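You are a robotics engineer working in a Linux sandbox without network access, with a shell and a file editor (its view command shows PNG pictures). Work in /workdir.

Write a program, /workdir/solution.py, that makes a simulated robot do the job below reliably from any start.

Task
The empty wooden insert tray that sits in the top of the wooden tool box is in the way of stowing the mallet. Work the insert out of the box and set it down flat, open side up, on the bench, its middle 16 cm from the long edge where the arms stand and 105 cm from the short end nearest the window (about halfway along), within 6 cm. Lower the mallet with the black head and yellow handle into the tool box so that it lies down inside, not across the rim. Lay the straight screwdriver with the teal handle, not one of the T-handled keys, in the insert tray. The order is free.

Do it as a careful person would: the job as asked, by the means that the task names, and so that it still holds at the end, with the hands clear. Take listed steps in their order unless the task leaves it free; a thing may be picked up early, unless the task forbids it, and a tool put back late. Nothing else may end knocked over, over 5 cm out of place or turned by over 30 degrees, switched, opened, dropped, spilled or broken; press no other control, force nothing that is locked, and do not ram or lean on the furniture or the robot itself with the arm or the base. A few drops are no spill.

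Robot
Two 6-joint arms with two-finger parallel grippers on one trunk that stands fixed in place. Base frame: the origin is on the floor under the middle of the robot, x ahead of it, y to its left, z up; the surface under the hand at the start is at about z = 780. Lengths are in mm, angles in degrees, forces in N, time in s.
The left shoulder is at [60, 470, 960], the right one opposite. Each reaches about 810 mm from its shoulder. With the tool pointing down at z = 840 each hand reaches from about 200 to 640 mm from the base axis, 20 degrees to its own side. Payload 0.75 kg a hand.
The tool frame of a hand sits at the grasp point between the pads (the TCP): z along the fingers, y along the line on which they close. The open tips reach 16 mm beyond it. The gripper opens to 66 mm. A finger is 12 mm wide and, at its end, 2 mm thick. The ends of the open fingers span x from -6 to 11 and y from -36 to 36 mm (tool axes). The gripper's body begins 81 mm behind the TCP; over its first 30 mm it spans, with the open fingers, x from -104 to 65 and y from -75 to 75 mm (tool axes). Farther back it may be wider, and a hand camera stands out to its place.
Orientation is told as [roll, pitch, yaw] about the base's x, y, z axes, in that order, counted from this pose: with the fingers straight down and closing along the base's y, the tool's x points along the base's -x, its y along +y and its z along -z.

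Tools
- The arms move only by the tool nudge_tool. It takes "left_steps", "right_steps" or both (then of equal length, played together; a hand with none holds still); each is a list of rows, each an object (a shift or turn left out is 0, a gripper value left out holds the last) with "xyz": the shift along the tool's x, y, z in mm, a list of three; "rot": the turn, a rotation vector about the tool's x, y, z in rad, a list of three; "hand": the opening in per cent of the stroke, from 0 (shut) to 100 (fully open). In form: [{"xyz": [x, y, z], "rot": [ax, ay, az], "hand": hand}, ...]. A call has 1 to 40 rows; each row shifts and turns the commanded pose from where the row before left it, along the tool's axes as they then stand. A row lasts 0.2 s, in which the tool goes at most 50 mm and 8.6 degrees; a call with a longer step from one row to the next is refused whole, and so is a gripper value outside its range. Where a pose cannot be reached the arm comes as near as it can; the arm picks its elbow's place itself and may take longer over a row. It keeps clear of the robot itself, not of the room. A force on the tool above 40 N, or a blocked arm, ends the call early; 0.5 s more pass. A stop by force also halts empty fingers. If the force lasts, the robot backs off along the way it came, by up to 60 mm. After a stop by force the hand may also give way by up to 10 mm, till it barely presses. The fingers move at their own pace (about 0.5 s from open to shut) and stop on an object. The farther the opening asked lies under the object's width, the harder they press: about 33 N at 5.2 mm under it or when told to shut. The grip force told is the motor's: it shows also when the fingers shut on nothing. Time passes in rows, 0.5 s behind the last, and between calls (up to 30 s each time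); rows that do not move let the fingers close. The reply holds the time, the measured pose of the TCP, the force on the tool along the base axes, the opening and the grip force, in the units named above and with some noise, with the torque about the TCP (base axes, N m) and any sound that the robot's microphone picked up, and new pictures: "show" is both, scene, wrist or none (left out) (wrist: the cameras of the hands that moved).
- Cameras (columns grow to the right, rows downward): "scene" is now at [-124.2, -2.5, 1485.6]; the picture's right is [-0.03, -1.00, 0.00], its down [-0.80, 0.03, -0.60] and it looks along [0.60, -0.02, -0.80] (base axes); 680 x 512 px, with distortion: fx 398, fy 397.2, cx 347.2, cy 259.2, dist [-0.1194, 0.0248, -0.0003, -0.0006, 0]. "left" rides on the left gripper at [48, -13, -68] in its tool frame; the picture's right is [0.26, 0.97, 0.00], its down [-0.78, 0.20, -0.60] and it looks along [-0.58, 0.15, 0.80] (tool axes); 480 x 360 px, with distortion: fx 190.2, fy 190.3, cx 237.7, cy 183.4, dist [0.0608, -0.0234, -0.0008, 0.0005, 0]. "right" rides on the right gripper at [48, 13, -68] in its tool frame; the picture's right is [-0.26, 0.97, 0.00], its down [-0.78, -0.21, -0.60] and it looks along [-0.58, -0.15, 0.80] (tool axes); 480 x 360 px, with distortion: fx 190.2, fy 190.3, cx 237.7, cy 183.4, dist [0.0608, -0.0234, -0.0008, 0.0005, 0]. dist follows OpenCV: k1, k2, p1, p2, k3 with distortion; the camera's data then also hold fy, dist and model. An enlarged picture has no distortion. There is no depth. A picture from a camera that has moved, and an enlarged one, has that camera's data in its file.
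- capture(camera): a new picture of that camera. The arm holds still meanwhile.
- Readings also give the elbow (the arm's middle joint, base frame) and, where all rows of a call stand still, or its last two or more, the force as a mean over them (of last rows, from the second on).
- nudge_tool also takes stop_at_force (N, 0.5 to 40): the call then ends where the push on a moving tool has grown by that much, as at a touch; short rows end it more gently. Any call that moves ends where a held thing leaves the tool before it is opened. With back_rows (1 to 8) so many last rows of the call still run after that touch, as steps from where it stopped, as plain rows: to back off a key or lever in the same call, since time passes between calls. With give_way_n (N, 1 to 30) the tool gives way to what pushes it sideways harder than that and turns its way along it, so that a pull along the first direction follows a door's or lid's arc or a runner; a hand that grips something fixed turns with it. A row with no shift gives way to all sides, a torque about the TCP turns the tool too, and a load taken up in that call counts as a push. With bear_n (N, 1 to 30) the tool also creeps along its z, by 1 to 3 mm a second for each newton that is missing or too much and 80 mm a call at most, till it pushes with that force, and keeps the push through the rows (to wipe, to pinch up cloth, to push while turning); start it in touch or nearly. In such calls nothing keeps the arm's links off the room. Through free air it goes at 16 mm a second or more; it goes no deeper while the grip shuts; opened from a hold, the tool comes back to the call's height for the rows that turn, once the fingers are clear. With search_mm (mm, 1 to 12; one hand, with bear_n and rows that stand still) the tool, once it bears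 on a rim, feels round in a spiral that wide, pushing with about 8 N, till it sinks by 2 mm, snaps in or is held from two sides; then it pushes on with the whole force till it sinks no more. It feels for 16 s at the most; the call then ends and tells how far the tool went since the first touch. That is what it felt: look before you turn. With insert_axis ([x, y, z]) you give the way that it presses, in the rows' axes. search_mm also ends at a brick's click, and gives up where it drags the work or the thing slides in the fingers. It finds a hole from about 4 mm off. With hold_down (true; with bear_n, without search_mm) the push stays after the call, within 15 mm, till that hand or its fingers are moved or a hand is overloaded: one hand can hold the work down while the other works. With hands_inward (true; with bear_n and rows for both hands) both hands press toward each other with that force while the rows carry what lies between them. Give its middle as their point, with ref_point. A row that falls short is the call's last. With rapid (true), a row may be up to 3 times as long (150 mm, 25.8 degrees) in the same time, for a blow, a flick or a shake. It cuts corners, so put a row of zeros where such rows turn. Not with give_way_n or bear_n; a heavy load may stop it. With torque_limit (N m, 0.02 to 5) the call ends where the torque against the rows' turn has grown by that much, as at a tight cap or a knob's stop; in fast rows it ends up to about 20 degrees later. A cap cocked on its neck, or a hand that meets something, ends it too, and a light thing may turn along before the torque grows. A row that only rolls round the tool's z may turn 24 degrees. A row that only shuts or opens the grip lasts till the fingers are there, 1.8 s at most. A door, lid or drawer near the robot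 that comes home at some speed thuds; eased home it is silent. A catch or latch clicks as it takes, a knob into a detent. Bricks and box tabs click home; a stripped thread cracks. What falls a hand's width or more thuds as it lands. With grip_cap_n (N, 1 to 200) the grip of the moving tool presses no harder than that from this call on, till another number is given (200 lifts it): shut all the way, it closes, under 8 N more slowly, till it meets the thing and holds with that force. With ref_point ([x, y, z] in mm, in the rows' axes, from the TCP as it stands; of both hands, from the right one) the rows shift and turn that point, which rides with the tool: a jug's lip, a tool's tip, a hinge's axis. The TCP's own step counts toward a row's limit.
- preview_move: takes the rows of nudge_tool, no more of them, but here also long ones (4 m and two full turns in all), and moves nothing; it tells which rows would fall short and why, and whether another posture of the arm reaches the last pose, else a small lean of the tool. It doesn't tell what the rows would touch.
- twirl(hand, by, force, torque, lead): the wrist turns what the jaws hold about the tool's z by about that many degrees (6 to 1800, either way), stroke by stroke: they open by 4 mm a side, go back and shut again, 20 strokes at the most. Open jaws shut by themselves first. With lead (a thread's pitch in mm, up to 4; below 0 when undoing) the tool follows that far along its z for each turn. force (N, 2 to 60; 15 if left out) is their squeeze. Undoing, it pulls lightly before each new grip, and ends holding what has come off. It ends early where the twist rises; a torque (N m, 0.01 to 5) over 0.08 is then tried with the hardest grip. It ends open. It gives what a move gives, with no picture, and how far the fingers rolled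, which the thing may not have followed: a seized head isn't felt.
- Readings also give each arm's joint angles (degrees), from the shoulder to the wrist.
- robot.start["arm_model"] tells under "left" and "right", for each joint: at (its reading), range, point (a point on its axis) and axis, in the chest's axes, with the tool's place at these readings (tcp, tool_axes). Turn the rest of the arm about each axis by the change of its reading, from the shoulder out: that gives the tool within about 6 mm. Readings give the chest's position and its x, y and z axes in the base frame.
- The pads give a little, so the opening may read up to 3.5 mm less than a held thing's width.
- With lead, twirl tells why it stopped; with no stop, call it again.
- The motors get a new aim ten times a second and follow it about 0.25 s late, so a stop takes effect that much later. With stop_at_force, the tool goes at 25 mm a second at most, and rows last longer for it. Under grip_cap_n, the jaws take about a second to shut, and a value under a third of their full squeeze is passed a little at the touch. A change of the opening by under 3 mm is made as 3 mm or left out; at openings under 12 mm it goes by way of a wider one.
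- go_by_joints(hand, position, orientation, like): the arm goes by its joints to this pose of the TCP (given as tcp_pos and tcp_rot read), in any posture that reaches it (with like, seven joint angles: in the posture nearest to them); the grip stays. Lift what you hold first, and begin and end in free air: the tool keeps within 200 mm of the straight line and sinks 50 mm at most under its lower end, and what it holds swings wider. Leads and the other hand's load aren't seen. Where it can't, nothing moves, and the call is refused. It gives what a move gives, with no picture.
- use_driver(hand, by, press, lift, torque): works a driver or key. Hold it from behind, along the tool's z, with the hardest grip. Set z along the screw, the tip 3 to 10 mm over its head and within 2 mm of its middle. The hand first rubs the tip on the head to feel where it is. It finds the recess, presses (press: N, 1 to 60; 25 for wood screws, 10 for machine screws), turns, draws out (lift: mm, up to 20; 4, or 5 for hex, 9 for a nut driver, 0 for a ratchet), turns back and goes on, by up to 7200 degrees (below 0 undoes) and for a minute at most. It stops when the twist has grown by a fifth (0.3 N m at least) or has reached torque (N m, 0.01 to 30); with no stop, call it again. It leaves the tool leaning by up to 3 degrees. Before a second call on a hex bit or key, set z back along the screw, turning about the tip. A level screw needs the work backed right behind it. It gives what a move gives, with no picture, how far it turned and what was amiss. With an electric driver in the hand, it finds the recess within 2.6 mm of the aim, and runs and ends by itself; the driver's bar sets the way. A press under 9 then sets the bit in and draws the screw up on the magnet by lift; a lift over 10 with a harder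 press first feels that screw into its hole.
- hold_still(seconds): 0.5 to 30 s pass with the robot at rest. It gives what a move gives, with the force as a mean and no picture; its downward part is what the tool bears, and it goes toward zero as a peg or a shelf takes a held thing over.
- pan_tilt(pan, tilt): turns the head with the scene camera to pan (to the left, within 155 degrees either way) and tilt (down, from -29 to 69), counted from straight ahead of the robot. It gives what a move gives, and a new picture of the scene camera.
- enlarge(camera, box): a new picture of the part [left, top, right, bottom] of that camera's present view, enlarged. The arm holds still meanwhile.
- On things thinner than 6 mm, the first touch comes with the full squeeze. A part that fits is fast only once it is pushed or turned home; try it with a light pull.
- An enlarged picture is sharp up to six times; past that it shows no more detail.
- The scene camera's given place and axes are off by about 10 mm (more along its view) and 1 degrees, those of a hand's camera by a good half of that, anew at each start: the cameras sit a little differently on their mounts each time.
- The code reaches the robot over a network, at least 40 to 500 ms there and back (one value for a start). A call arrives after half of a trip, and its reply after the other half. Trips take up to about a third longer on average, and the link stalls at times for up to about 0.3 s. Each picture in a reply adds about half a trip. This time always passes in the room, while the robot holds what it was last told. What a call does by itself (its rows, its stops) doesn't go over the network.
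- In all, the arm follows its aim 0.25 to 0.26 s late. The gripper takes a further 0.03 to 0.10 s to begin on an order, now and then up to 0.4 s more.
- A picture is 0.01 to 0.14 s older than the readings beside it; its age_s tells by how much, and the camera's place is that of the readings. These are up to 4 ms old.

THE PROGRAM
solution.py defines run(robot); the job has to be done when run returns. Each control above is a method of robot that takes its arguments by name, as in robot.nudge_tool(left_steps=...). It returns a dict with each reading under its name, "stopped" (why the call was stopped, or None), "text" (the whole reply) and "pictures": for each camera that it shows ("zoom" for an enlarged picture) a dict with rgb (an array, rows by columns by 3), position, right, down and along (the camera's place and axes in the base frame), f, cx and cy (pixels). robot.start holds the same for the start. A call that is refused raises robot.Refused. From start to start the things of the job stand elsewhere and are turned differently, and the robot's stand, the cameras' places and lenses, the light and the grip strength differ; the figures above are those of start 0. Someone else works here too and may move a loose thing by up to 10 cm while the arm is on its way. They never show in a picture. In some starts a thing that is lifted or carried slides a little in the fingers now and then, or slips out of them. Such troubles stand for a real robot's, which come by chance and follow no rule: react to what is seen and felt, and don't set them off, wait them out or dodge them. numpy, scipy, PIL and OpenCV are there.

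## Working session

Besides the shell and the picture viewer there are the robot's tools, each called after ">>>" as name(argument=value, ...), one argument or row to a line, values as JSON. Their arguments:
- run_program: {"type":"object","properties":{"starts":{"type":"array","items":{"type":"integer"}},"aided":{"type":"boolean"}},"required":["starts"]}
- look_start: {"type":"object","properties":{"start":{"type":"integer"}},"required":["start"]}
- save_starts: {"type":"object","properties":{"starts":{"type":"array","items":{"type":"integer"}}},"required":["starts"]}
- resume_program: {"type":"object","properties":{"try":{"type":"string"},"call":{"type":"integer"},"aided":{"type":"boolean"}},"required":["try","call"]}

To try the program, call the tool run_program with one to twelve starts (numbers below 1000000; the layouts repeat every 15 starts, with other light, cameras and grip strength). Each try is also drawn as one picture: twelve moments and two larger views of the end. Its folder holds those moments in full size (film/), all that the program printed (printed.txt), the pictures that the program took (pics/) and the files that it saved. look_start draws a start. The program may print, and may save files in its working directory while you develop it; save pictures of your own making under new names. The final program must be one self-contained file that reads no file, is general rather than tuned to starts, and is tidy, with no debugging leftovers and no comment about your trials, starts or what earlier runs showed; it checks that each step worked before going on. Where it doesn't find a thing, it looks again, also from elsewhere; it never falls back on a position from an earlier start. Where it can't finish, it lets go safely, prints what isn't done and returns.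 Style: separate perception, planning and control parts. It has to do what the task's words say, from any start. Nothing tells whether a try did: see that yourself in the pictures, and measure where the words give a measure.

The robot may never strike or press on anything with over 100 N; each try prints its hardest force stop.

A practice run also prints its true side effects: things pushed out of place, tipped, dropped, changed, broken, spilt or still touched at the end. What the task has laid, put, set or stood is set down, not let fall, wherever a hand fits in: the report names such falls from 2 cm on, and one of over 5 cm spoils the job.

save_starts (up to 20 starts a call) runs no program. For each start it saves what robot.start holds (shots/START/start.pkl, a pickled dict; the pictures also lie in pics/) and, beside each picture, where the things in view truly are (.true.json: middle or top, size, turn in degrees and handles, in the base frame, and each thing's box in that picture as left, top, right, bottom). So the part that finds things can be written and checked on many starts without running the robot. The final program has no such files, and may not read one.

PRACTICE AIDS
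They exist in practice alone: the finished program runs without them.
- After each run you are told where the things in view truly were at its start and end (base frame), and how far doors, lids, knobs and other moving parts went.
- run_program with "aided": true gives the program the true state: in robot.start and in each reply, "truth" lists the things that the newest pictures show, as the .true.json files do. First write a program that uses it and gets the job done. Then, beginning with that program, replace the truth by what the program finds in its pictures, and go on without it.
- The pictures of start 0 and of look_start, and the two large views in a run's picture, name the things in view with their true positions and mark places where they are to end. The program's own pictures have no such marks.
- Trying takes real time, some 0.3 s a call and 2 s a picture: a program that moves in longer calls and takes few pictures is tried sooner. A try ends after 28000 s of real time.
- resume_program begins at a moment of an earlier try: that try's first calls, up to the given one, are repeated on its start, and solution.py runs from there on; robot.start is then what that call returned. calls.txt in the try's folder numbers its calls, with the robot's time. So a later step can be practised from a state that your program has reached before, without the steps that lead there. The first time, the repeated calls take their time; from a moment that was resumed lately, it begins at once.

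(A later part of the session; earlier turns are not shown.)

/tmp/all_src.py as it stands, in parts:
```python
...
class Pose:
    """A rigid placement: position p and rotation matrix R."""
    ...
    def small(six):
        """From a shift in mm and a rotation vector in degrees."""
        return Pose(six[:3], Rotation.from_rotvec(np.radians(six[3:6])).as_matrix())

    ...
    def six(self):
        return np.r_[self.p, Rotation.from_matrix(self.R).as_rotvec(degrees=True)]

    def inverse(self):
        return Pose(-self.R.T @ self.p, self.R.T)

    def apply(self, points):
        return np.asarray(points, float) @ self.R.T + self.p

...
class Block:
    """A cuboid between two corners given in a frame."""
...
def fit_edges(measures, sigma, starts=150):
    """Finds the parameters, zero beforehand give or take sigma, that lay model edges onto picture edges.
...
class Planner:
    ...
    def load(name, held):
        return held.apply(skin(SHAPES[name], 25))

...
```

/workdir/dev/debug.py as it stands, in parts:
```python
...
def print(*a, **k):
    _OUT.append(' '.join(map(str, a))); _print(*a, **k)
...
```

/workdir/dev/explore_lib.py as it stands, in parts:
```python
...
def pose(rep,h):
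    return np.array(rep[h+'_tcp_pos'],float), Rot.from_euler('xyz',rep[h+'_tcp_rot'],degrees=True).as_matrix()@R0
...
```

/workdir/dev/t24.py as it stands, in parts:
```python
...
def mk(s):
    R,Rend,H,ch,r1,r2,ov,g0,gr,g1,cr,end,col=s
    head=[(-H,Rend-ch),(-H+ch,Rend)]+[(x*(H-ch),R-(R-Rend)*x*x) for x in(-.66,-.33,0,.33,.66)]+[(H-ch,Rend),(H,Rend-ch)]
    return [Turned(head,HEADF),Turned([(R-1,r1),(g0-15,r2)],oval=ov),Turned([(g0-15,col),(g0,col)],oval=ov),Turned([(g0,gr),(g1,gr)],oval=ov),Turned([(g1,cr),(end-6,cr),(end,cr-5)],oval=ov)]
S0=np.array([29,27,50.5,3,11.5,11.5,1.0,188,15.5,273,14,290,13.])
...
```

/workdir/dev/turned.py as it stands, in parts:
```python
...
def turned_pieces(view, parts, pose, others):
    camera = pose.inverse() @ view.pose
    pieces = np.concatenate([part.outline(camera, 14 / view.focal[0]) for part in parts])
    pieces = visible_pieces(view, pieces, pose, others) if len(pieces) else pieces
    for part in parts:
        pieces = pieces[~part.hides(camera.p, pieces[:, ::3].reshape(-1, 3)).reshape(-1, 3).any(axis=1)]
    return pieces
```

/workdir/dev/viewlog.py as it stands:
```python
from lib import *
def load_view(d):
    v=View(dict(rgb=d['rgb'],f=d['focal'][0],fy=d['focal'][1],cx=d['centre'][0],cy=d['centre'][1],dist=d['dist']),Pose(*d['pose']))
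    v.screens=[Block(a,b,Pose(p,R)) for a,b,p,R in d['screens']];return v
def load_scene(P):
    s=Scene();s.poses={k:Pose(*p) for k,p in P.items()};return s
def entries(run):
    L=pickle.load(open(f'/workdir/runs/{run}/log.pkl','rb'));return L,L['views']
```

View /workdir/view/a.png

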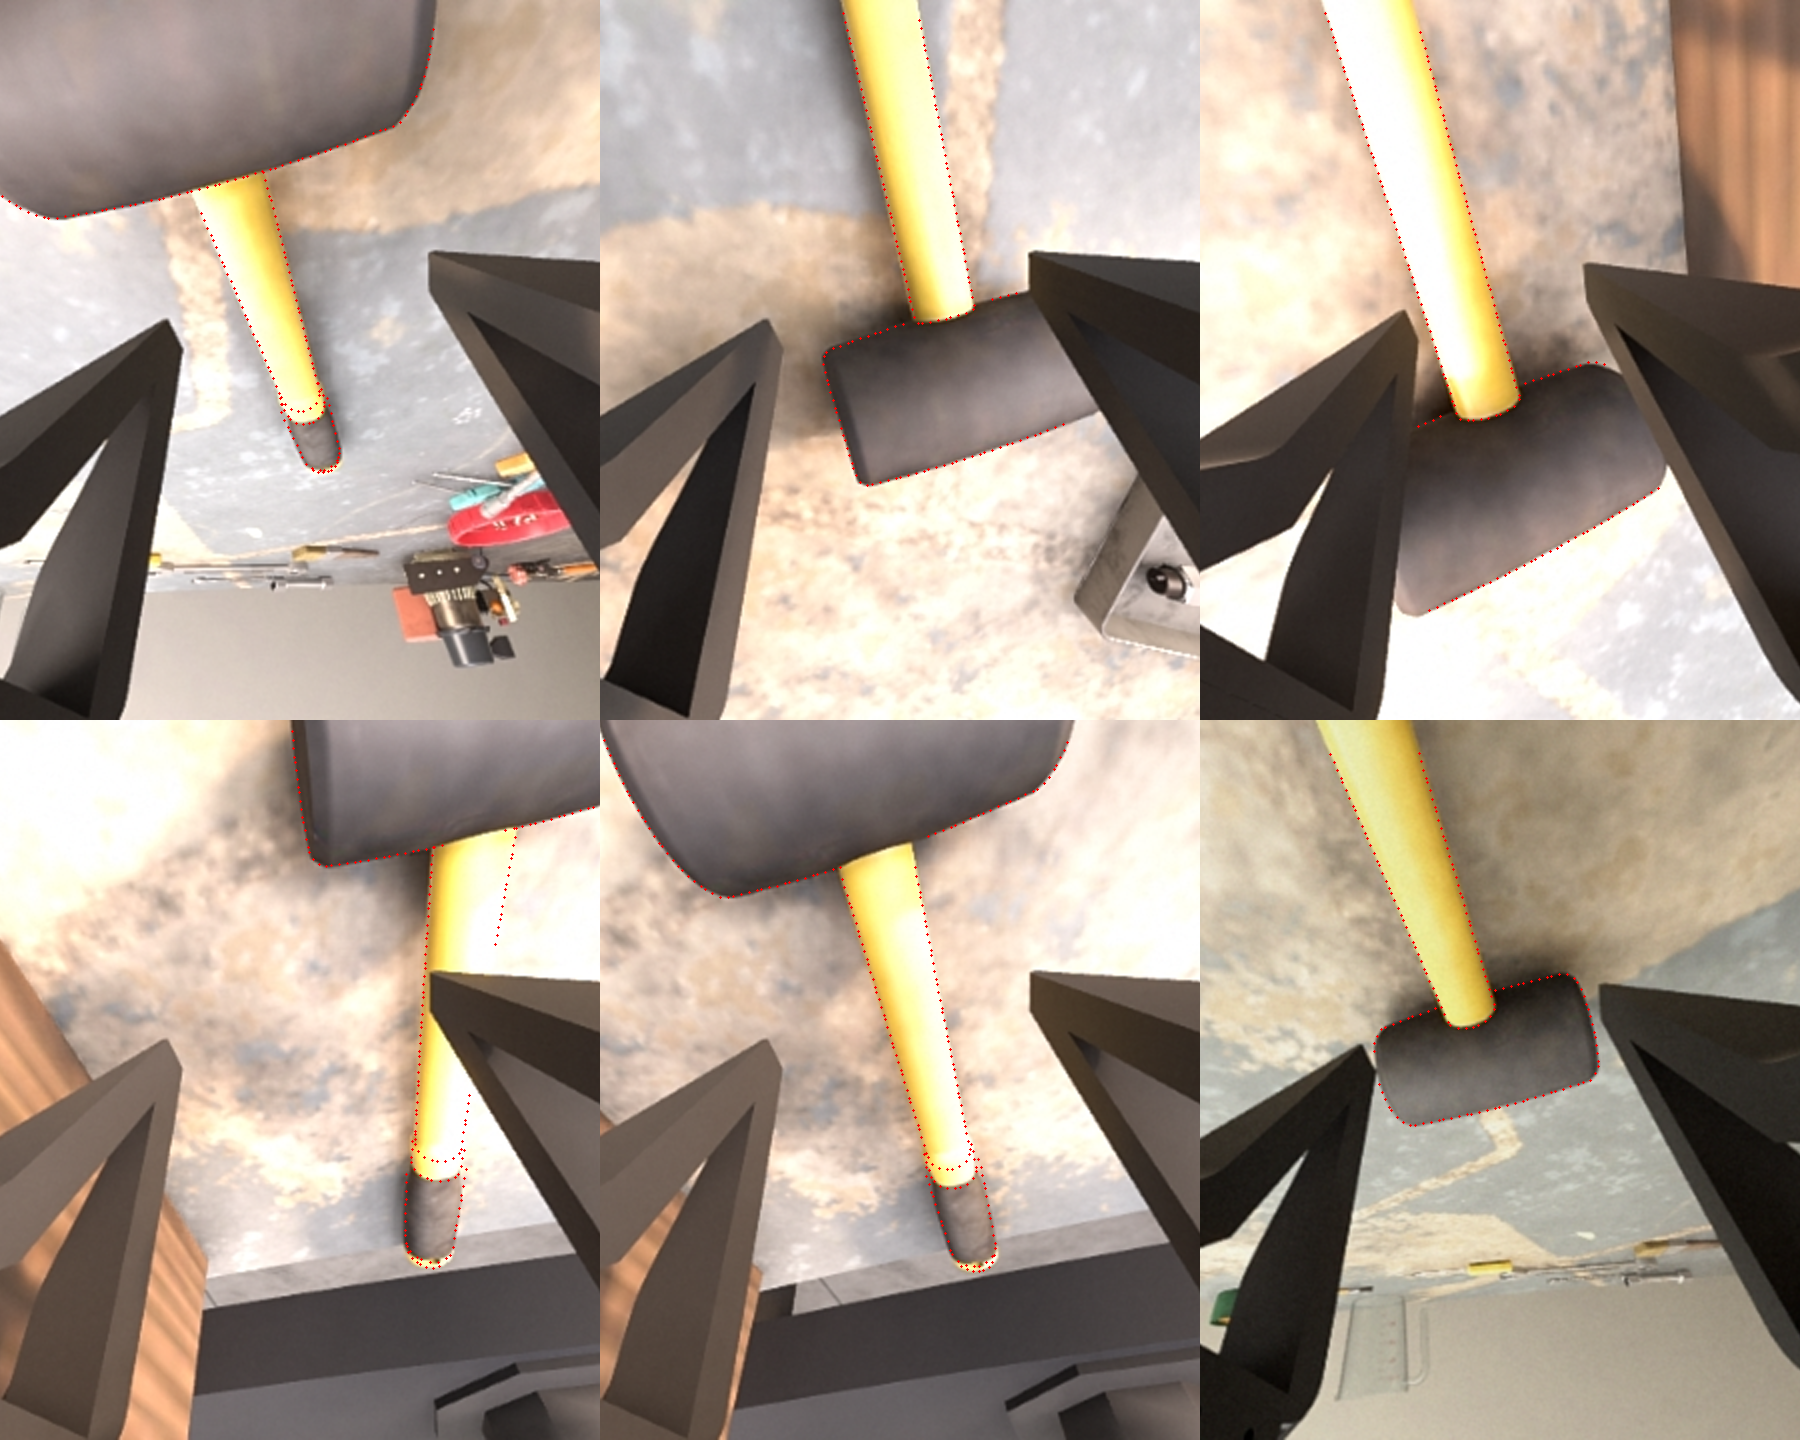

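```bash
cd /workdir && cat > dev/t25.py <<'E'
from t24 import *
items=[(n,load_view(d),Pose(*p),[Block(a,b,Pose(q,R)) for a,b,q,R in o]) for n,d,p,o in pickle.load(open('dev/mallet_views.pkl','rb'))]
piv=Pose((60,0,0))
def fit(v,p,parts,others,scales,starts):
    for sc in scales:
        around=p;pcs=turned_pieces(v,parts,p,others)
        x,score,cov=fit_edges([(v,lambda x:(v.pose.inverse()@around@piv@Pose.small(x)@piv.inverse()).apply(pcs))],np.array([7,7,5,2,2,2])*sc,starts)
        p=around@piv@Pose.small(x)@piv.inverse()
    return p,score
S=S0.copy();P=[fit(v,p,mk(S),o,(1,.4,.2),200)[0] for n,v,p,o in items]
def ev(S):
    r=[fit(v,p,mk(S),o,(.3,),8) for (n,v,_,o),p in zip(items,P)];return np.mean([s for _,s in r]),[p for p,_ in r]
names='R Rend H ch r1 r2 ov g0 gr g1 cr end col'.split();steps=np.array([.5,.7,.8,.8,.5,.5,.06,4,.7,4,.7,4,.7])
best,P=ev(S)
for it in range(5):
    for i in range(13):
        if names[i] in('R','end'):continue
        for sg in(1,-1):
            T=S.copy();T[i]+=sg*steps[i];s,Q=ev(T)
            if s>best+5e-4:best,S,P=s,T,Q;break
    best,P=ev(S);print(round(best,3),dict(zip(names,S.round(2).tolist())),flush=True)
for (n,v,p0,o),p in zip(items,P):print(n,((p0@piv).inverse()@p@piv).six())
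E
python dev/t25.py; python - <<'E'
import json
for t in json.load(open('/workdir/shots/5/pics/000_scene.true.json'))['things']:
    if 'mallet' in t['name'] or 'teal' in t['name']: print(t)
E
```

```text
0.82 {'R': 29.0, 'Rend': 27.0, 'H': 49.7, 'ch': 3.0, 'r1': 11.5, 'r2': 11.5, 'ov': 0.94, 'g0': 184.0, 'gr': 16.2, 'g1': 269.0, 'cr': 14.7, 'end': 290.0, 'col': 13.0}
0.821 {'R': 29.0, 'Rend': 27.0, 'H': 49.7, 'ch': 3.0, 'r1': 11.5, 'r2': 11.5, 'ov': 0.88, 'g0': 188.0, 'gr': 16.2, 'g1': 269.0, 'cr': 14.7, 'end': 290.0, 'col': 13.0}
0.828 {'R': 29.0, 'Rend': 27.0, 'H': 49.7, 'ch': 3.0, 'r1': 11.5, 'r2': 11.5, 'ov': 0.88, 'g0': 184.0, 'gr': 15.5, 'g1': 265.0, 'cr': 14.7, 'end': 290.0, 'col': 12.3}
0.831 {'R': 29.0, 'Rend': 27.0, 'H': 49.7, 'ch': 3.0, 'r1': 11.5, 'r2': 11.5, 'ov': 0.82, 'g0': 184.0, 'gr': 15.5, 'g1': 265.0, 'cr': 14.0, 'end': 290.0, 'col': 12.3}
0.833 {'R': 29.0, 'Rend': 27.0, 'H': 49.7, 'ch': 3.0, 'r1': 11.5, 'r2': 11.5, 'ov': 0.88, 'g0': 184.0, 'gr': 15.5, 'g1': 265.0, 'cr': 13.3, 'end': 290.0, 'col': 12.3}
start1:68 [ 1.  -2.6  2.9 -0.1 -0.8 -0.3]
start1:70 [ 1.4  0.7  4.9  0.1 -3.5  1.4]
start1:93 [ 0.   3.2  0.5  1.7 -0.2  0.8]
start1:101 [-1.4 -1.3 -1.5 -1.1  0.9  0. ]
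start1:103 [-1.8  0.3  1.4 -0.5  1.5  0.4]
start45:65 [ 8.6  2.6 -6.1  2.4 -4.8  1. ]
start45:102 [12.4  4.5 -8.6  4.8 -5.3  1.1]
start45:105 [  3.6   4.2 -10.2  -1.2  -3.1   1. ]
start47:71 [-4.9  3.3  3.3 -1.2 -3.6  1.5]
start47:88 [ 1.5 -3.5  0.3 -0.9 -5.3  0.2]
start48:67 [-10.9  -8.6   4.6   0.5   7.    2.3]
start48:69 [-13.   -5.5  -6.6  -2.2   7.1   3.7]
start49:61 [ 3.7 -4.8  1.5  0.2 -0.8  0.4]
start50:64 [-2.5  2.   0.8  0.8 -1.5 -0.1]
start50:66 [-2.1  4.2 -0.9  1.2 -0.1 -0.7]
start53:68 [ 0.6  2.9 -1.2 -0.9 -3.3 -0.9]
start53:84 [ 2.1  3.6 -2.7 -0.8 -3.6 -1.3]
{'name': 'rubber mallet', 'centre': [575.0, -387.0, 809.0], 'size': [319.0, 101.0, 58.0], 'yaw': -12.0, 'tilt': 0, 'foot_top_z': [780.0, 838.0], 'handles': [[477.0, -366.0, 795.0]], 'box': [469, 185, 508, 278]}
{'name': 'teal screwdriver', 'centre': [529.0, 300.0, 789.0], 'size': [155.0, 18.0, 17.0], 'yaw': -115.0, 'tilt': 0, 'foot_top_z': [780.0, 797.0], 'box': [206, 236, 253, 256]}
```

```bash
cd /workdir && ls -la . src dev && wc -l src/*.py && cat src/00_head.py src/10_geometry.py src/20_things.py src/25_robot_shape.py
```

```text
.:
total 132
drwxr-xr-x  9 agent agent  4096 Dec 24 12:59 .
drwxr-xr-x 22 root  root   4096 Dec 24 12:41 ..
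drwxr-xr-x  2 agent agent  4096 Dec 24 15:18 dev
drwxr-xr-x  2 agent agent  4096 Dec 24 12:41 pics
drwxr-xr-x 30 agent agent  4096 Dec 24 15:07 runs
drwxr-xr-x 42 agent agent  4096 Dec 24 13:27 shots
-rw-r--r--  1 agent agent 98075 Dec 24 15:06 solution.py
drwxr-xr-x  2 agent agent  4096 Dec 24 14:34 src
drwxr-xr-x  3 agent agent  4096 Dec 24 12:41 start0
drwxr-xr-x  2 agent agent  4096 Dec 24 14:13 view

dev:
total 8980
drwxr-xr-x 2 agent agent    4096 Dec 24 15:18 .
drwxr-xr-x 9 agent agent    4096 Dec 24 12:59 ..
-rw-r--r-- 1 agent agent     145 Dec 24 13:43 build.sh
-rw-r--r-- 1 agent agent      48 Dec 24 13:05 build_exp.sh
-rw-r--r-- 1 agent agent    1210 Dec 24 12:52 cam.py
-rw-r--r-- 1 agent agent    4490 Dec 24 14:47 debug.py
-rw-r--r-- 1 agent agent    1570 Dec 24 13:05 e1.py
-rw-r--r-- 1 agent agent     850 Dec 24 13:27 e2.py
-rw-r--r-- 1 agent agent    1892 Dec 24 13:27 exp_common.py
-rw-r--r-- 1 agent agent    2780 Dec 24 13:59 exp_joints.py
-rw-r--r-- 1 agent agent    3507 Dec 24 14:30 exp_lift.py
-rw-r--r-- 1 agent agent    1570 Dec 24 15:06 exp_tray.py
-rw-r--r-- 1 agent agent    1623 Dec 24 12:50 explore_lib.py
-rw-r--r-- 1 agent agent    2643 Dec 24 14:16 lib.py
-rw-r--r-- 1 agent agent 9014771 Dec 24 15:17 mallet_views.pkl
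-rw-r--r-- 1 agent agent     638 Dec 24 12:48 mont.py
-rw-r--r-- 1 agent agent    1130 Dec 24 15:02 sv.py
-rw-r--r-- 1 agent agent    1288 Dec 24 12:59 t1.py
-rw-r--r-- 1 agent agent    2577 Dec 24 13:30 t10.py
-rw-r--r-- 1 agent agent     523 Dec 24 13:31 t11.py
-rw-r--r-- 1 agent agent     958 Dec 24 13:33 t12.py
-rw-r--r-- 1 agent agent     967 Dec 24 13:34 t13.py
-rw-r--r-- 1 agent agent     959 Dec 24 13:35 t14.py
-rw-r--r-- 1 agent agent    1544 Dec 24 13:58 t15.py
-rw-r--r-- 1 agent agent    1003 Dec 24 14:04 t16.py
-rw-r--r-- 1 agent agent    1817 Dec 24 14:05 t17.py
-rw-r--r-- 1 agent agent     845 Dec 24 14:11 t18.py
-rw-r--r-- 1 agent agent    1456 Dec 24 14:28 t19.py
-rw-r--r-- 1 agent agent    1391 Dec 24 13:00 t2.py
-rw-r--r-- 1 agent agent     954 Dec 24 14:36 t20.py
-rw-r--r-- 1 agent agent     855 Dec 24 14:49 t21.py
-rw-r--r-- 1 agent agent     716 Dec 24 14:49 t22.py
-rw-r--r-- 1 agent agent     306 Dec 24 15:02 t23.py
-rw-r--r-- 1 agent agent    2016 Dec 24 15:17 t24.py
-rw-r--r-- 1 agent agent    1200 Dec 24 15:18 t25.py
-rw-r--r-- 1 agent agent     856 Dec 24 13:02 t3.py
-rw-r--r-- 1 agent agent    2623 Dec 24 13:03 t4.py
-rw-r--r-- 1 agent agent    1070 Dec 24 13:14 t5.py
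-rw-r--r-- 1 agent agent    1394 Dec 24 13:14 t6.py
-rw-r--r-- 1 agent agent    1554 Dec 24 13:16 t7.py
-rw-r--r-- 1 agent agent    1796 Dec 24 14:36 t8.py
-rw-r--r-- 1 agent agent     256 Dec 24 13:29 t9.py
-rw-r--r-- 1 agent agent    2210 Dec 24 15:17 turned.py
-rw-r--r-- 1 agent agent     425 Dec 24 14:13 viewlog.py

src:
total 124
drwxr-xr-x 2 agent agent  4096 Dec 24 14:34 .
drwxr-xr-x 9 agent agent  4096 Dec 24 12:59 ..
-rw-r--r-- 1 agent agent   570 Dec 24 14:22 00_head.py
-rw-r--r-- 1 agent agent  6111 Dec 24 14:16 10_geometry.py
-rw-r--r-- 1 agent agent  4875 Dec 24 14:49 20_things.py
-rw-r--r-- 1 agent agent  5774 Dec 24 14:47 25_robot_shape.py
-rw-r--r-- 1 agent agent  8735 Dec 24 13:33 30_camera.py
-rw-r--r-- 1 agent agent  6666 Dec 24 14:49 32_cases.py
-rw-r--r-- 1 agent agent  9230 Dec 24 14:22 34_tools.py
-rw-r--r-- 1 agent agent 10073 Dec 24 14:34 36_observer.py
-rw-r--r-- 1 agent agent  6195 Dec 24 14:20 50_kinematics.py
-rw-r--r-- 1 agent agent 12171 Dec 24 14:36 60_grasps.py
-rw-r--r-- 1 agent agent  5388 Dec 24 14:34 70_control.py
-rw-r--r-- 1 agent agent 16227 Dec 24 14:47 80_job.py
   18 src/00_head.py
  170 src/10_geometry.py
   98 src/20_things.py
  110 src/25_robot_shape.py
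  167 src/30_camera.py
  127 src/32_cases.py
  158 src/34_tools.py
  192 src/36_observer.py
  138 src/50_kinematics.py
  243 src/60_grasps.py
  131 src/70_control.py
  353 src/80_job.py
 1905 total
"""Clears the insert tray out of the tool box, stows the mallet in the box and lays the screwdriver in the tray.

The file goes from models of the things and the robot over perception, planning and control to the job itself.
Lengths are in mm and angles in degrees; poses are in the base frame unless told otherwise.
"""

import contextlib
import copy
import itertools
from dataclasses import dataclass, replace
from functools import cached_property

import cv2
import numpy as np
from scipy.sparse.csgraph import dijkstra
from scipy.spatial.transform import Rotation


# ----------------------------------------------------------------------------
# Geometry
# ----------------------------------------------------------------------------

UP = np.array([0.0, 0.0, 1.0])
TOOL_DOWN = np.diag([-1.0, 1.0, -1.0])


def unit(v):
    v = np.asarray(v, float)
    return v / np.linalg.norm(v, axis=-1, keepdims=True)


def turn(axis, degrees):
    """Rotation matrix about an axis."""
    return Rotation.from_rotvec(unit(axis) * np.radians(degrees)).as_matrix()


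def heading(v):
    """Direction of a vector seen from above, in degrees."""
    return float(np.degrees(np.arctan2(v[1], v[0])))


def direction(degrees):
    return np.array([np.cos(np.radians(degrees)), np.sin(np.radians(degrees)), 0.0])


def wrap(degrees, period=360.0):
    return (degrees + period / 2) % period - period / 2


class Pose:
    """A rigid placement: position p and rotation matrix R."""

    def __init__(self, p=(0, 0, 0), R=None):
        self.p = np.array(p, float)
        self.R = np.eye(3) if R is None else np.array(R, float)

    @staticmethod
    def flat(x, y, z, yaw):
        return Pose((x, y, z), turn(UP, yaw))

    @staticmethod
    def small(six):
        """From a shift in mm and a rotation vector in degrees."""
        return Pose(six[:3], Rotation.from_rotvec(np.radians(six[3:6])).as_matrix())

    def __matmul__(self, other):
        return Pose(self.R @ other.p + self.p, self.R @ other.R)

    def __repr__(self):
        rpy = Rotation.from_matrix(self.R).as_euler("xyz", degrees=True)
        return f"{np.round(self.p, 1).tolist()} {np.round(rpy, 1).tolist()}"

    def six(self):
        return np.r_[self.p, Rotation.from_matrix(self.R).as_rotvec(degrees=True)]

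    def inverse(self):
        return Pose(-self.R.T @ self.p, self.R.T)

    def apply(self, points):
        return np.asarray(points, float) @ self.R.T + self.p

    def local(self, points):
        return (np.asarray(points, float) - self.p) @ self.R

    def shifted(self, shift):
        return Pose(self.p + shift, self.R)

    def led(self, step):
        """Shifted and turned about its own origin, along the outer axes."""
        return Pose(self.p + step.p, step.R @ self.R)

    def toward(self, other, share):
        spin = Rotation.from_matrix(self.R.T @ other.R).as_rotvec()
        return Pose(self.p + share * (other.p - self.p), self.R @ Rotation.from_rotvec(share * spin).as_matrix())

    def gap(self, other):
        """Distance in mm and angle in degrees to another pose."""
        cosine = np.clip((np.trace(self.R.T @ other.R) - 1) / 2, -1, 1)
        return float(np.linalg.norm(other.p - self.p)), float(np.degrees(np.arccos(cosine)))

    @property
    def yaw(self):
        return heading(self.R[:, 0])

    @property
    def tilt(self):
        return float(np.degrees(np.arccos(np.clip(self.R[2, 2], -1, 1))))


class Block:
    """A cuboid between two corners given in a frame."""

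    def __init__(self, low, high, frame=None):
        self.low, self.high = np.minimum(low, high).astype(float), np.maximum(low, high).astype(float)
        self.frame = frame or Pose()

    def placed(self, pose):
        return Block(self.low, self.high, pose @ self.frame)

    def grown(self, margin):
        return Block(self.low - margin, self.high + margin, self.frame)

    def distance(self, points):
        """Signed distance of points from the surface."""
        q = self.frame.local(points)
        d = np.maximum(self.low - q, q - self.high)
        return np.linalg.norm(np.maximum(d, 0), axis=-1) + np.minimum(d.max(axis=-1), 0)

    def entry(self, eye, rays):
        """How many times its length each ray from the eye goes before it meets the block."""
        origin, rays = self.frame.local(eye), rays @ self.frame.R
        rays = np.where(np.abs(rays) < 1e-9, 1e-9, rays)
        a, b = (self.low - origin) / rays, (self.high - origin) / rays
        near, far = np.minimum(a, b), np.maximum(a, b)
        enter = np.maximum(np.maximum(near[..., 0], near[..., 1]), near[..., 2])
        leave = np.minimum(np.minimum(far[..., 0], far[..., 1]), far[..., 2])
        return np.where((enter < leave) & (leave > 0), enter, np.inf)

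    def skin(self, step):
        """Points spread over the surface."""
        axes = [np.linspace(a, b, int(np.ceil((b - a) / step)) + 1) for a, b in zip(self.low, self.high)]
        grid = np.stack(np.meshgrid(*axes, indexing="ij"), -1).reshape(-1, 3)
        outer = (np.isclose(grid, self.low) | np.isclose(grid, self.high)).any(axis=1)
        return self.frame.apply(grid[outer])


def bar(a, b, radius):
    """A block of square section from point a to point b."""
    along = unit(b - a)
    side = unit(np.cross(UP if abs(along[2]) < 0.99 else [1.0, 0, 0], along))
    frame = Pose(a, np.column_stack([along, side, np.cross(along, side)]))
    return Block((0, -radius, -radius), (np.linalg.norm(b - a), radius, radius), frame)


def placed(blocks, pose):
    return [block.placed(pose) for block in blocks]


def first_entry(blocks, eye, rays):
    out = np.full(rays.shape[:-1], np.inf)
    for block in blocks:
        out = np.minimum(out, block.entry(eye, rays))
    return out


def outline(half_x, half_y, z):
    """The four sides of a level rectangle, as pairs of points."""
    c = [(half_x, half_y, z), (-half_x, half_y, z), (-half_x, -half_y, z), (half_x, -half_y, z)]
    return [(c[i], c[(i + 1) % 4]) for i in range(4)]


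def uprights(half_x, half_y, low, high):
    return [((sx * half_x, sy * half_y, low), (sx * half_x, sy * half_y, high)) for sx in (-1, 1) for sy in (-1, 1)]


def open_case(half_x, half_y, height, wall, floor):
    """Floor and four walls of an open case that stands on its frame's origin."""
    blocks = [Block((-half_x, -half_y, 0), (half_x, half_y, floor))]
    for s in (-1, 1):
        blocks.append(Block((s * half_x, -half_y, 0), (s * (half_x - wall), half_y, height)))
        blocks.append(Block((-half_x, s * half_y, 0), (half_x, s * (half_y - wall), height)))
    return blocks


def skin(blocks, step):
    return np.concatenate([block.skin(step) for block in blocks])


# ----------------------------------------------------------------------------
# What the things look like (mm, each in its own frame)
# ----------------------------------------------------------------------------

# Bench: origin at the corner of its top from which the task measures, x across it, y along it.
BENCH_Z = 780.0
BENCH_SIZE, BENCH_SLAB = (1200.0, 2100.0), 42.0
BENCH_BLOCKS = [Block((0, 0, -BENCH_SLAB), (*BENCH_SIZE, 0))]
BENCH_SIDES = [((x, 0, z), (x, BENCH_SIZE[1], z)) for x, z in ((0, 0), (0, -BENCH_SLAB), (BENCH_SIZE[0], 0))]
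BENCH_ENDS = [((0, y, 0), (BENCH_SIZE[0], y, 0)) for y in (0, BENCH_SIZE[1])]
GOAL_FROM_EDGE, GOAL_FROM_END, GOAL_TOLERANCE = 160.0, 1050.0, 60.0

BOX_HALF, BOX_HEIGHT, BOX_WALL, BOX_FLOOR = (125.0, 200.0), 178.0, 11.0, 10.0
BOX_INNER = (BOX_HALF[0] - BOX_WALL, BOX_HALF[1] - BOX_WALL)
LEDGE_TOP, LEDGE_SIZE = 148.0, 10.0
BOX_BLOCKS = open_case(*BOX_HALF, BOX_HEIGHT, BOX_WALL, BOX_FLOOR) + [
    Block((s * BOX_INNER[0], -BOX_INNER[1], LEDGE_TOP - LEDGE_SIZE), (s * (BOX_INNER[0] - LEDGE_SIZE), BOX_INNER[1], LEDGE_TOP))
    for s in (-1, 1)]
BOX_INSIDE_EDGES = outline(*BOX_INNER, BOX_FLOOR) + [
    ((s * x, -BOX_INNER[1], z), (s * x, BOX_INNER[1], z)) for s in (-1, 1)
    for x, z in ((BOX_INNER[0], LEDGE_TOP), (BOX_INNER[0] - LEDGE_SIZE, LEDGE_TOP - LEDGE_SIZE))]
BOX_EDGES = (outline(*BOX_HALF, BOX_HEIGHT) + outline(*BOX_INNER, BOX_HEIGHT) + outline(*BOX_HALF, 0.0)
             + uprights(*BOX_HALF, 0.0, BOX_HEIGHT) + BOX_INSIDE_EDGES)

TRAY_HALF, TRAY_HEIGHT, TRAY_WALL = (112.0, 98.0), 28.0, 6.0
TRAY_INNER = (TRAY_HALF[0] - TRAY_WALL, TRAY_HALF[1] - TRAY_WALL)
TRAY_BLOCKS = open_case(*TRAY_HALF, TRAY_HEIGHT, TRAY_WALL, TRAY_WALL)
TRAY_EDGES = (outline(*TRAY_HALF, TRAY_HEIGHT) + outline(*TRAY_INNER, TRAY_HEIGHT)
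              + outline(*TRAY_INNER, TRAY_WALL) + outline(*TRAY_HALF, 0.0))

# Mallet: origin in the middle of the head, x along the handle. Handle parts are (from, to, radius).
HEAD_RADIUS, HEAD_HALF = 29.0, 50.5
SHAFT, GRIP, CAP = (29.0, 188.0, 11.5), (188.0, 273.0, 15.5), (273.0, 290.0, 14.0)
MALLET_DROOP = 3.0
MALLET_BLOCKS = [Block((-HEAD_RADIUS, -HEAD_HALF, -12), (HEAD_RADIUS, HEAD_HALF, 12), Pose(R=turn([0, 1, 0], a)))
                 for a in (0, 45, 90, 135)] + [Block((a, -r, -r), (b, r, r)) for a, b, r in (SHAFT, GRIP, CAP)]

# Screwdriver: origin in the middle of the handle, x toward the tip.
HANDLE, BLADE = (-35.0, 35.0, 9.0), (35.0, 120.0, 2.3)
DRIVER_BLOCKS = [Block((a, -r, -r), (b, r, r)) for a, b, r in (HANDLE, BLADE)]


def lying_mallet(x, y, yaw, floor=BENCH_Z):
    return Pose((x, y, floor + HEAD_RADIUS), turn(UP, yaw) @ turn([0, 1, 0], MALLET_DROOP))


def lying_driver(x, y, yaw, floor=BENCH_Z):
    return Pose.flat(x, y, floor + HANDLE[2], yaw)


SHAPES = {"box": BOX_BLOCKS, "tray": TRAY_BLOCKS, "mallet": MALLET_BLOCKS, "screwdriver": DRIVER_BLOCKS}
TOOL_ENDS = {"mallet": [(0, -HEAD_HALF, 0), (0, HEAD_HALF, 0), (-HEAD_RADIUS, 0, 0), (CAP[1], 0, 0)],
             "screwdriver": [(HANDLE[0], 0, 0), (BLADE[1], 0, 0)]}


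class Scene:
    """Where the things are, as far as known."""

    def __init__(self):
        self.poses = {}
        self.bench = None

    def others(self, name):
        """The poses of all but that thing and what would be carried along with it."""
        along = {name, "screwdriver"} if name == "tray" and self.lies_in("screwdriver", "tray") else {name}
        return {other: pose for other, pose in self.poses.items() if other not in along}

    def blocks(self, left_out=None):
        return [block for name, pose in self.others(left_out).items() for block in placed(SHAPES[name], pose)]

    def holds(self, case, points, slack=0.0):
        """Whether all the points lie over the inside of the box or the tray."""
        inner = np.array(BOX_INNER if case == "box" else TRAY_INNER)
        return case in self.poses and bool((np.abs(self.poses[case].local(points)[..., :2]) < inner + slack).all())

    def floor_under(self, point):
        """The height of the topmost floor at a place."""
        if self.holds("tray", point):
            return self.poses["tray"].p[2] + TRAY_WALL
        return BENCH_Z + BOX_FLOOR * self.holds("box", point)

    def lies_in(self, name, case):
        """Whether a tool lies wholly inside the box or the tray, below its rim."""
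        if name not in self.poses or case not in self.poses:
            return False
        ends = self.poses[name].apply(TOOL_ENDS[name])
        heights = self.poses[case].local(ends)[:, 2]
        return self.holds(case, ends, 8.0) and 0 < heights.min() and heights.max() < (BOX_HEIGHT if case == "box" else TRAY_HEIGHT)

    @property
    def tray_seated(self):
        return "tray" in self.poses and self.holds("box", self.poses["tray"].p)

    @property
    def tray_goal(self):
        return self.bench.apply((GOAL_FROM_EDGE, GOAL_FROM_END, 0.0))


# ----------------------------------------------------------------------------
# What the robot looks like (its hand in the tool frame, its stand in the base frame)
# ----------------------------------------------------------------------------

SIDES = ("left", "right")
TIP, STROKE = 17.0, 66.0
PALM_BLOCKS = [Block((-28, -75, -116), (26, 75, -81)), Block((-104, -26, -140), (-28, 26, -84)),
               Block((42, -24, -88), (65, 24, -67)), Block((-36, -36, -215), (36, 36, -116))]
STAND_FRONT = 182.0
STAND_BLOCKS = [Block((-200, -640, 700), (STAND_FRONT, 640, 838))] + [
    Block((-30, s * 385, 838), (145, s * 555, 985)) for s in (-1, 1)]


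def finger_blocks(opening):
    steps = ((TIP, 2, -4, 10, 7), (2, -14, -8, 15, 14), (-14, -32, -11, 20, 23), (-32, -81, -18, 30, 42))
    return [Block((x0, s * opening / 2, z0), (x1, s * (opening / 2 + thick), z1))
            for s in (-1, 1) for z0, z1, x0, x1, thick in steps]


def fingertips(opening):
    return np.array([(x, s * (opening / 2 + 1), TIP) for x in (-3, 9) for s in (-1, 1)])


def finger_edges(side, opening):
    """The fingers' outline as the camera on that hand sees it."""
    near, y, end = (-1 if side == "left" else 1), opening / 2 + 1.2, 20.7
    edges = [((8.2, near * (y - 2.5), end), (13.2, near * (y + 8.7), -5)), ((8.2, -near * y, end), (14, -near * y, -5))]
    for s in (-1, 1):
        edges += [((8.2, s * y, end), (-2.8, s * y, end)), ((-2.8, s * y, end), (-10, s * y, -20))]
    return edges


def read_pose(reply, side):
    angles = Rotation.from_euler("xyz", reply[side + "_tcp_rot"], degrees=True)
    return Pose(reply[side + "_tcp_pos"], angles.as_matrix() @ TOOL_DOWN)


class ArmModel:
    """One arm's links, and how far its hand and its camera lie from where the readings put them."""

    SAG = 10.0

    def __init__(self, start, side):
        self.side = side
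        model = start["arm_model"][side]
        points = np.array(model["point"]) + start["chest position"]
        self.shoulder, elbow, wrist = points[1], points[3], points[5]
        self.upper, self.fore = np.linalg.norm(elbow - self.shoulder), np.linalg.norm(wrist - elbow)
        self.hand = np.linalg.norm(np.array(model["tcp"]) + start["chest position"] - wrist)
        self.sense = np.sign(model["axis"][0][2])
        self.limits = np.array(model["range"])[[0, 1, 3, 4, 5, 6]]
        self.crook = np.radians(model["at"][3]) - np.arccos(unit(elbow - self.shoulder) @ unit(wrist - elbow))
        self.offset, self.twist = np.zeros(3), np.eye(3)
        self.camera = read_pose(start, side).inverse() @ told_pose(start["pictures"][side])

    def tool(self, reply):
        read = read_pose(reply, self.side)
        return Pose(read.p + self.offset, read.R @ self.twist)

    def opening(self, reply):
        return reply[self.side + "_gripper_width"]

    def as_read(self, tool):
        return Pose(tool.p - self.offset, tool.R @ self.twist.T)

    def correct(self, reply, tool):
        """Takes note that the tool truly had this pose at those readings."""
        read = read_pose(reply, self.side)
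        self.offset, self.twist = tool.p - read.p, read.R.T @ tool.R

    def fingers(self, reply):
        return placed(finger_blocks(self.opening(reply)), self.tool(reply))

    def links(self, reply):
        tool, elbow = self.tool(reply), np.array(reply[self.side + "_elbow"])
        wrist = tool.apply((0, 0, -self.hand))
        return placed(PALM_BLOCKS, tool) + [bar(self.shoulder, elbow, 60), Block(elbow - 75, elbow + 75),
                                            bar(elbow, wrist, 28), bar(wrist + 0.4 * (elbow - wrist), wrist, 42)]

    def joints(self, points, turns):
        """Joint angles and elbows for read tool poses, with the elbow up, and how much reach is to spare."""
        d = points - self.hand * turns[:, :, 2] - self.shoulder
        span = np.linalg.norm(d, axis=1)
        longest = self.upper + self.fore
        s = np.clip(span, 100, longest - 0.01)
        way = np.arctan2(d[:, 1], d[:, 0])
        lean = np.arccos(d[:, 2] / span) - np.arccos((self.upper ** 2 + s ** 2 - self.fore ** 2) / (2 * self.upper * s))
        bend = np.arccos((s ** 2 - self.upper ** 2 - self.fore ** 2) / (2 * self.upper * self.fore))
        elbows = self.shoulder + self.upper * np.c_[np.sin(lean) * np.cos(way), np.sin(lean) * np.sin(way), np.cos(lean)]
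        M = Rotation.from_euler("ZY", np.c_[way, lean + bend]).as_matrix().transpose(0, 2, 1) @ turns
        angles = np.degrees(np.c_[self.sense * way, lean - self.crook, bend + self.crook,
                                  self.sense * np.unwrap(np.arctan2(M[:, 1, 2], M[:, 0, 2])),
                                  np.arccos(np.clip(M[:, 2, 2], -1, 1)),
                                  self.sense * np.unwrap(np.arctan2(M[:, 2, 1], -M[:, 2, 0]))])
        return angles, elbows, np.minimum(longest - span, np.hypot(d[:, 0], d[:, 1]) - 100)

    def posture(self, track):
        """Elbows, wrists, spare reach (mm) and spare joint travel (degrees) along a track."""
        angles, elbows, spare = self.joints(track.p - self.offset + self.SAG * UP, track.R @ self.twist.T)
        travel = np.minimum(angles - self.limits[:, 0], self.limits[:, 1] - angles).min(axis=1)
        return elbows, track.p - self.hand * track.R[:, :, 2], spare, np.minimum(travel, angles[:, 4] - 12)

    def swung(self, pose, shoulder, elbow):
        """A read tool pose with the shoulder leant and the elbow bent further by those angles."""
        axis = np.cross(UP, pose.apply((0, 0, -self.hand)) - self.shoulder)
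        for pivot, angle in ((self.joints(pose.p[None], pose.R[None])[1][0], elbow), (self.shoulder, shoulder)):
            pose = Pose(pivot, turn(axis, angle)) @ pose.shifted(-pivot)
        return pose
```

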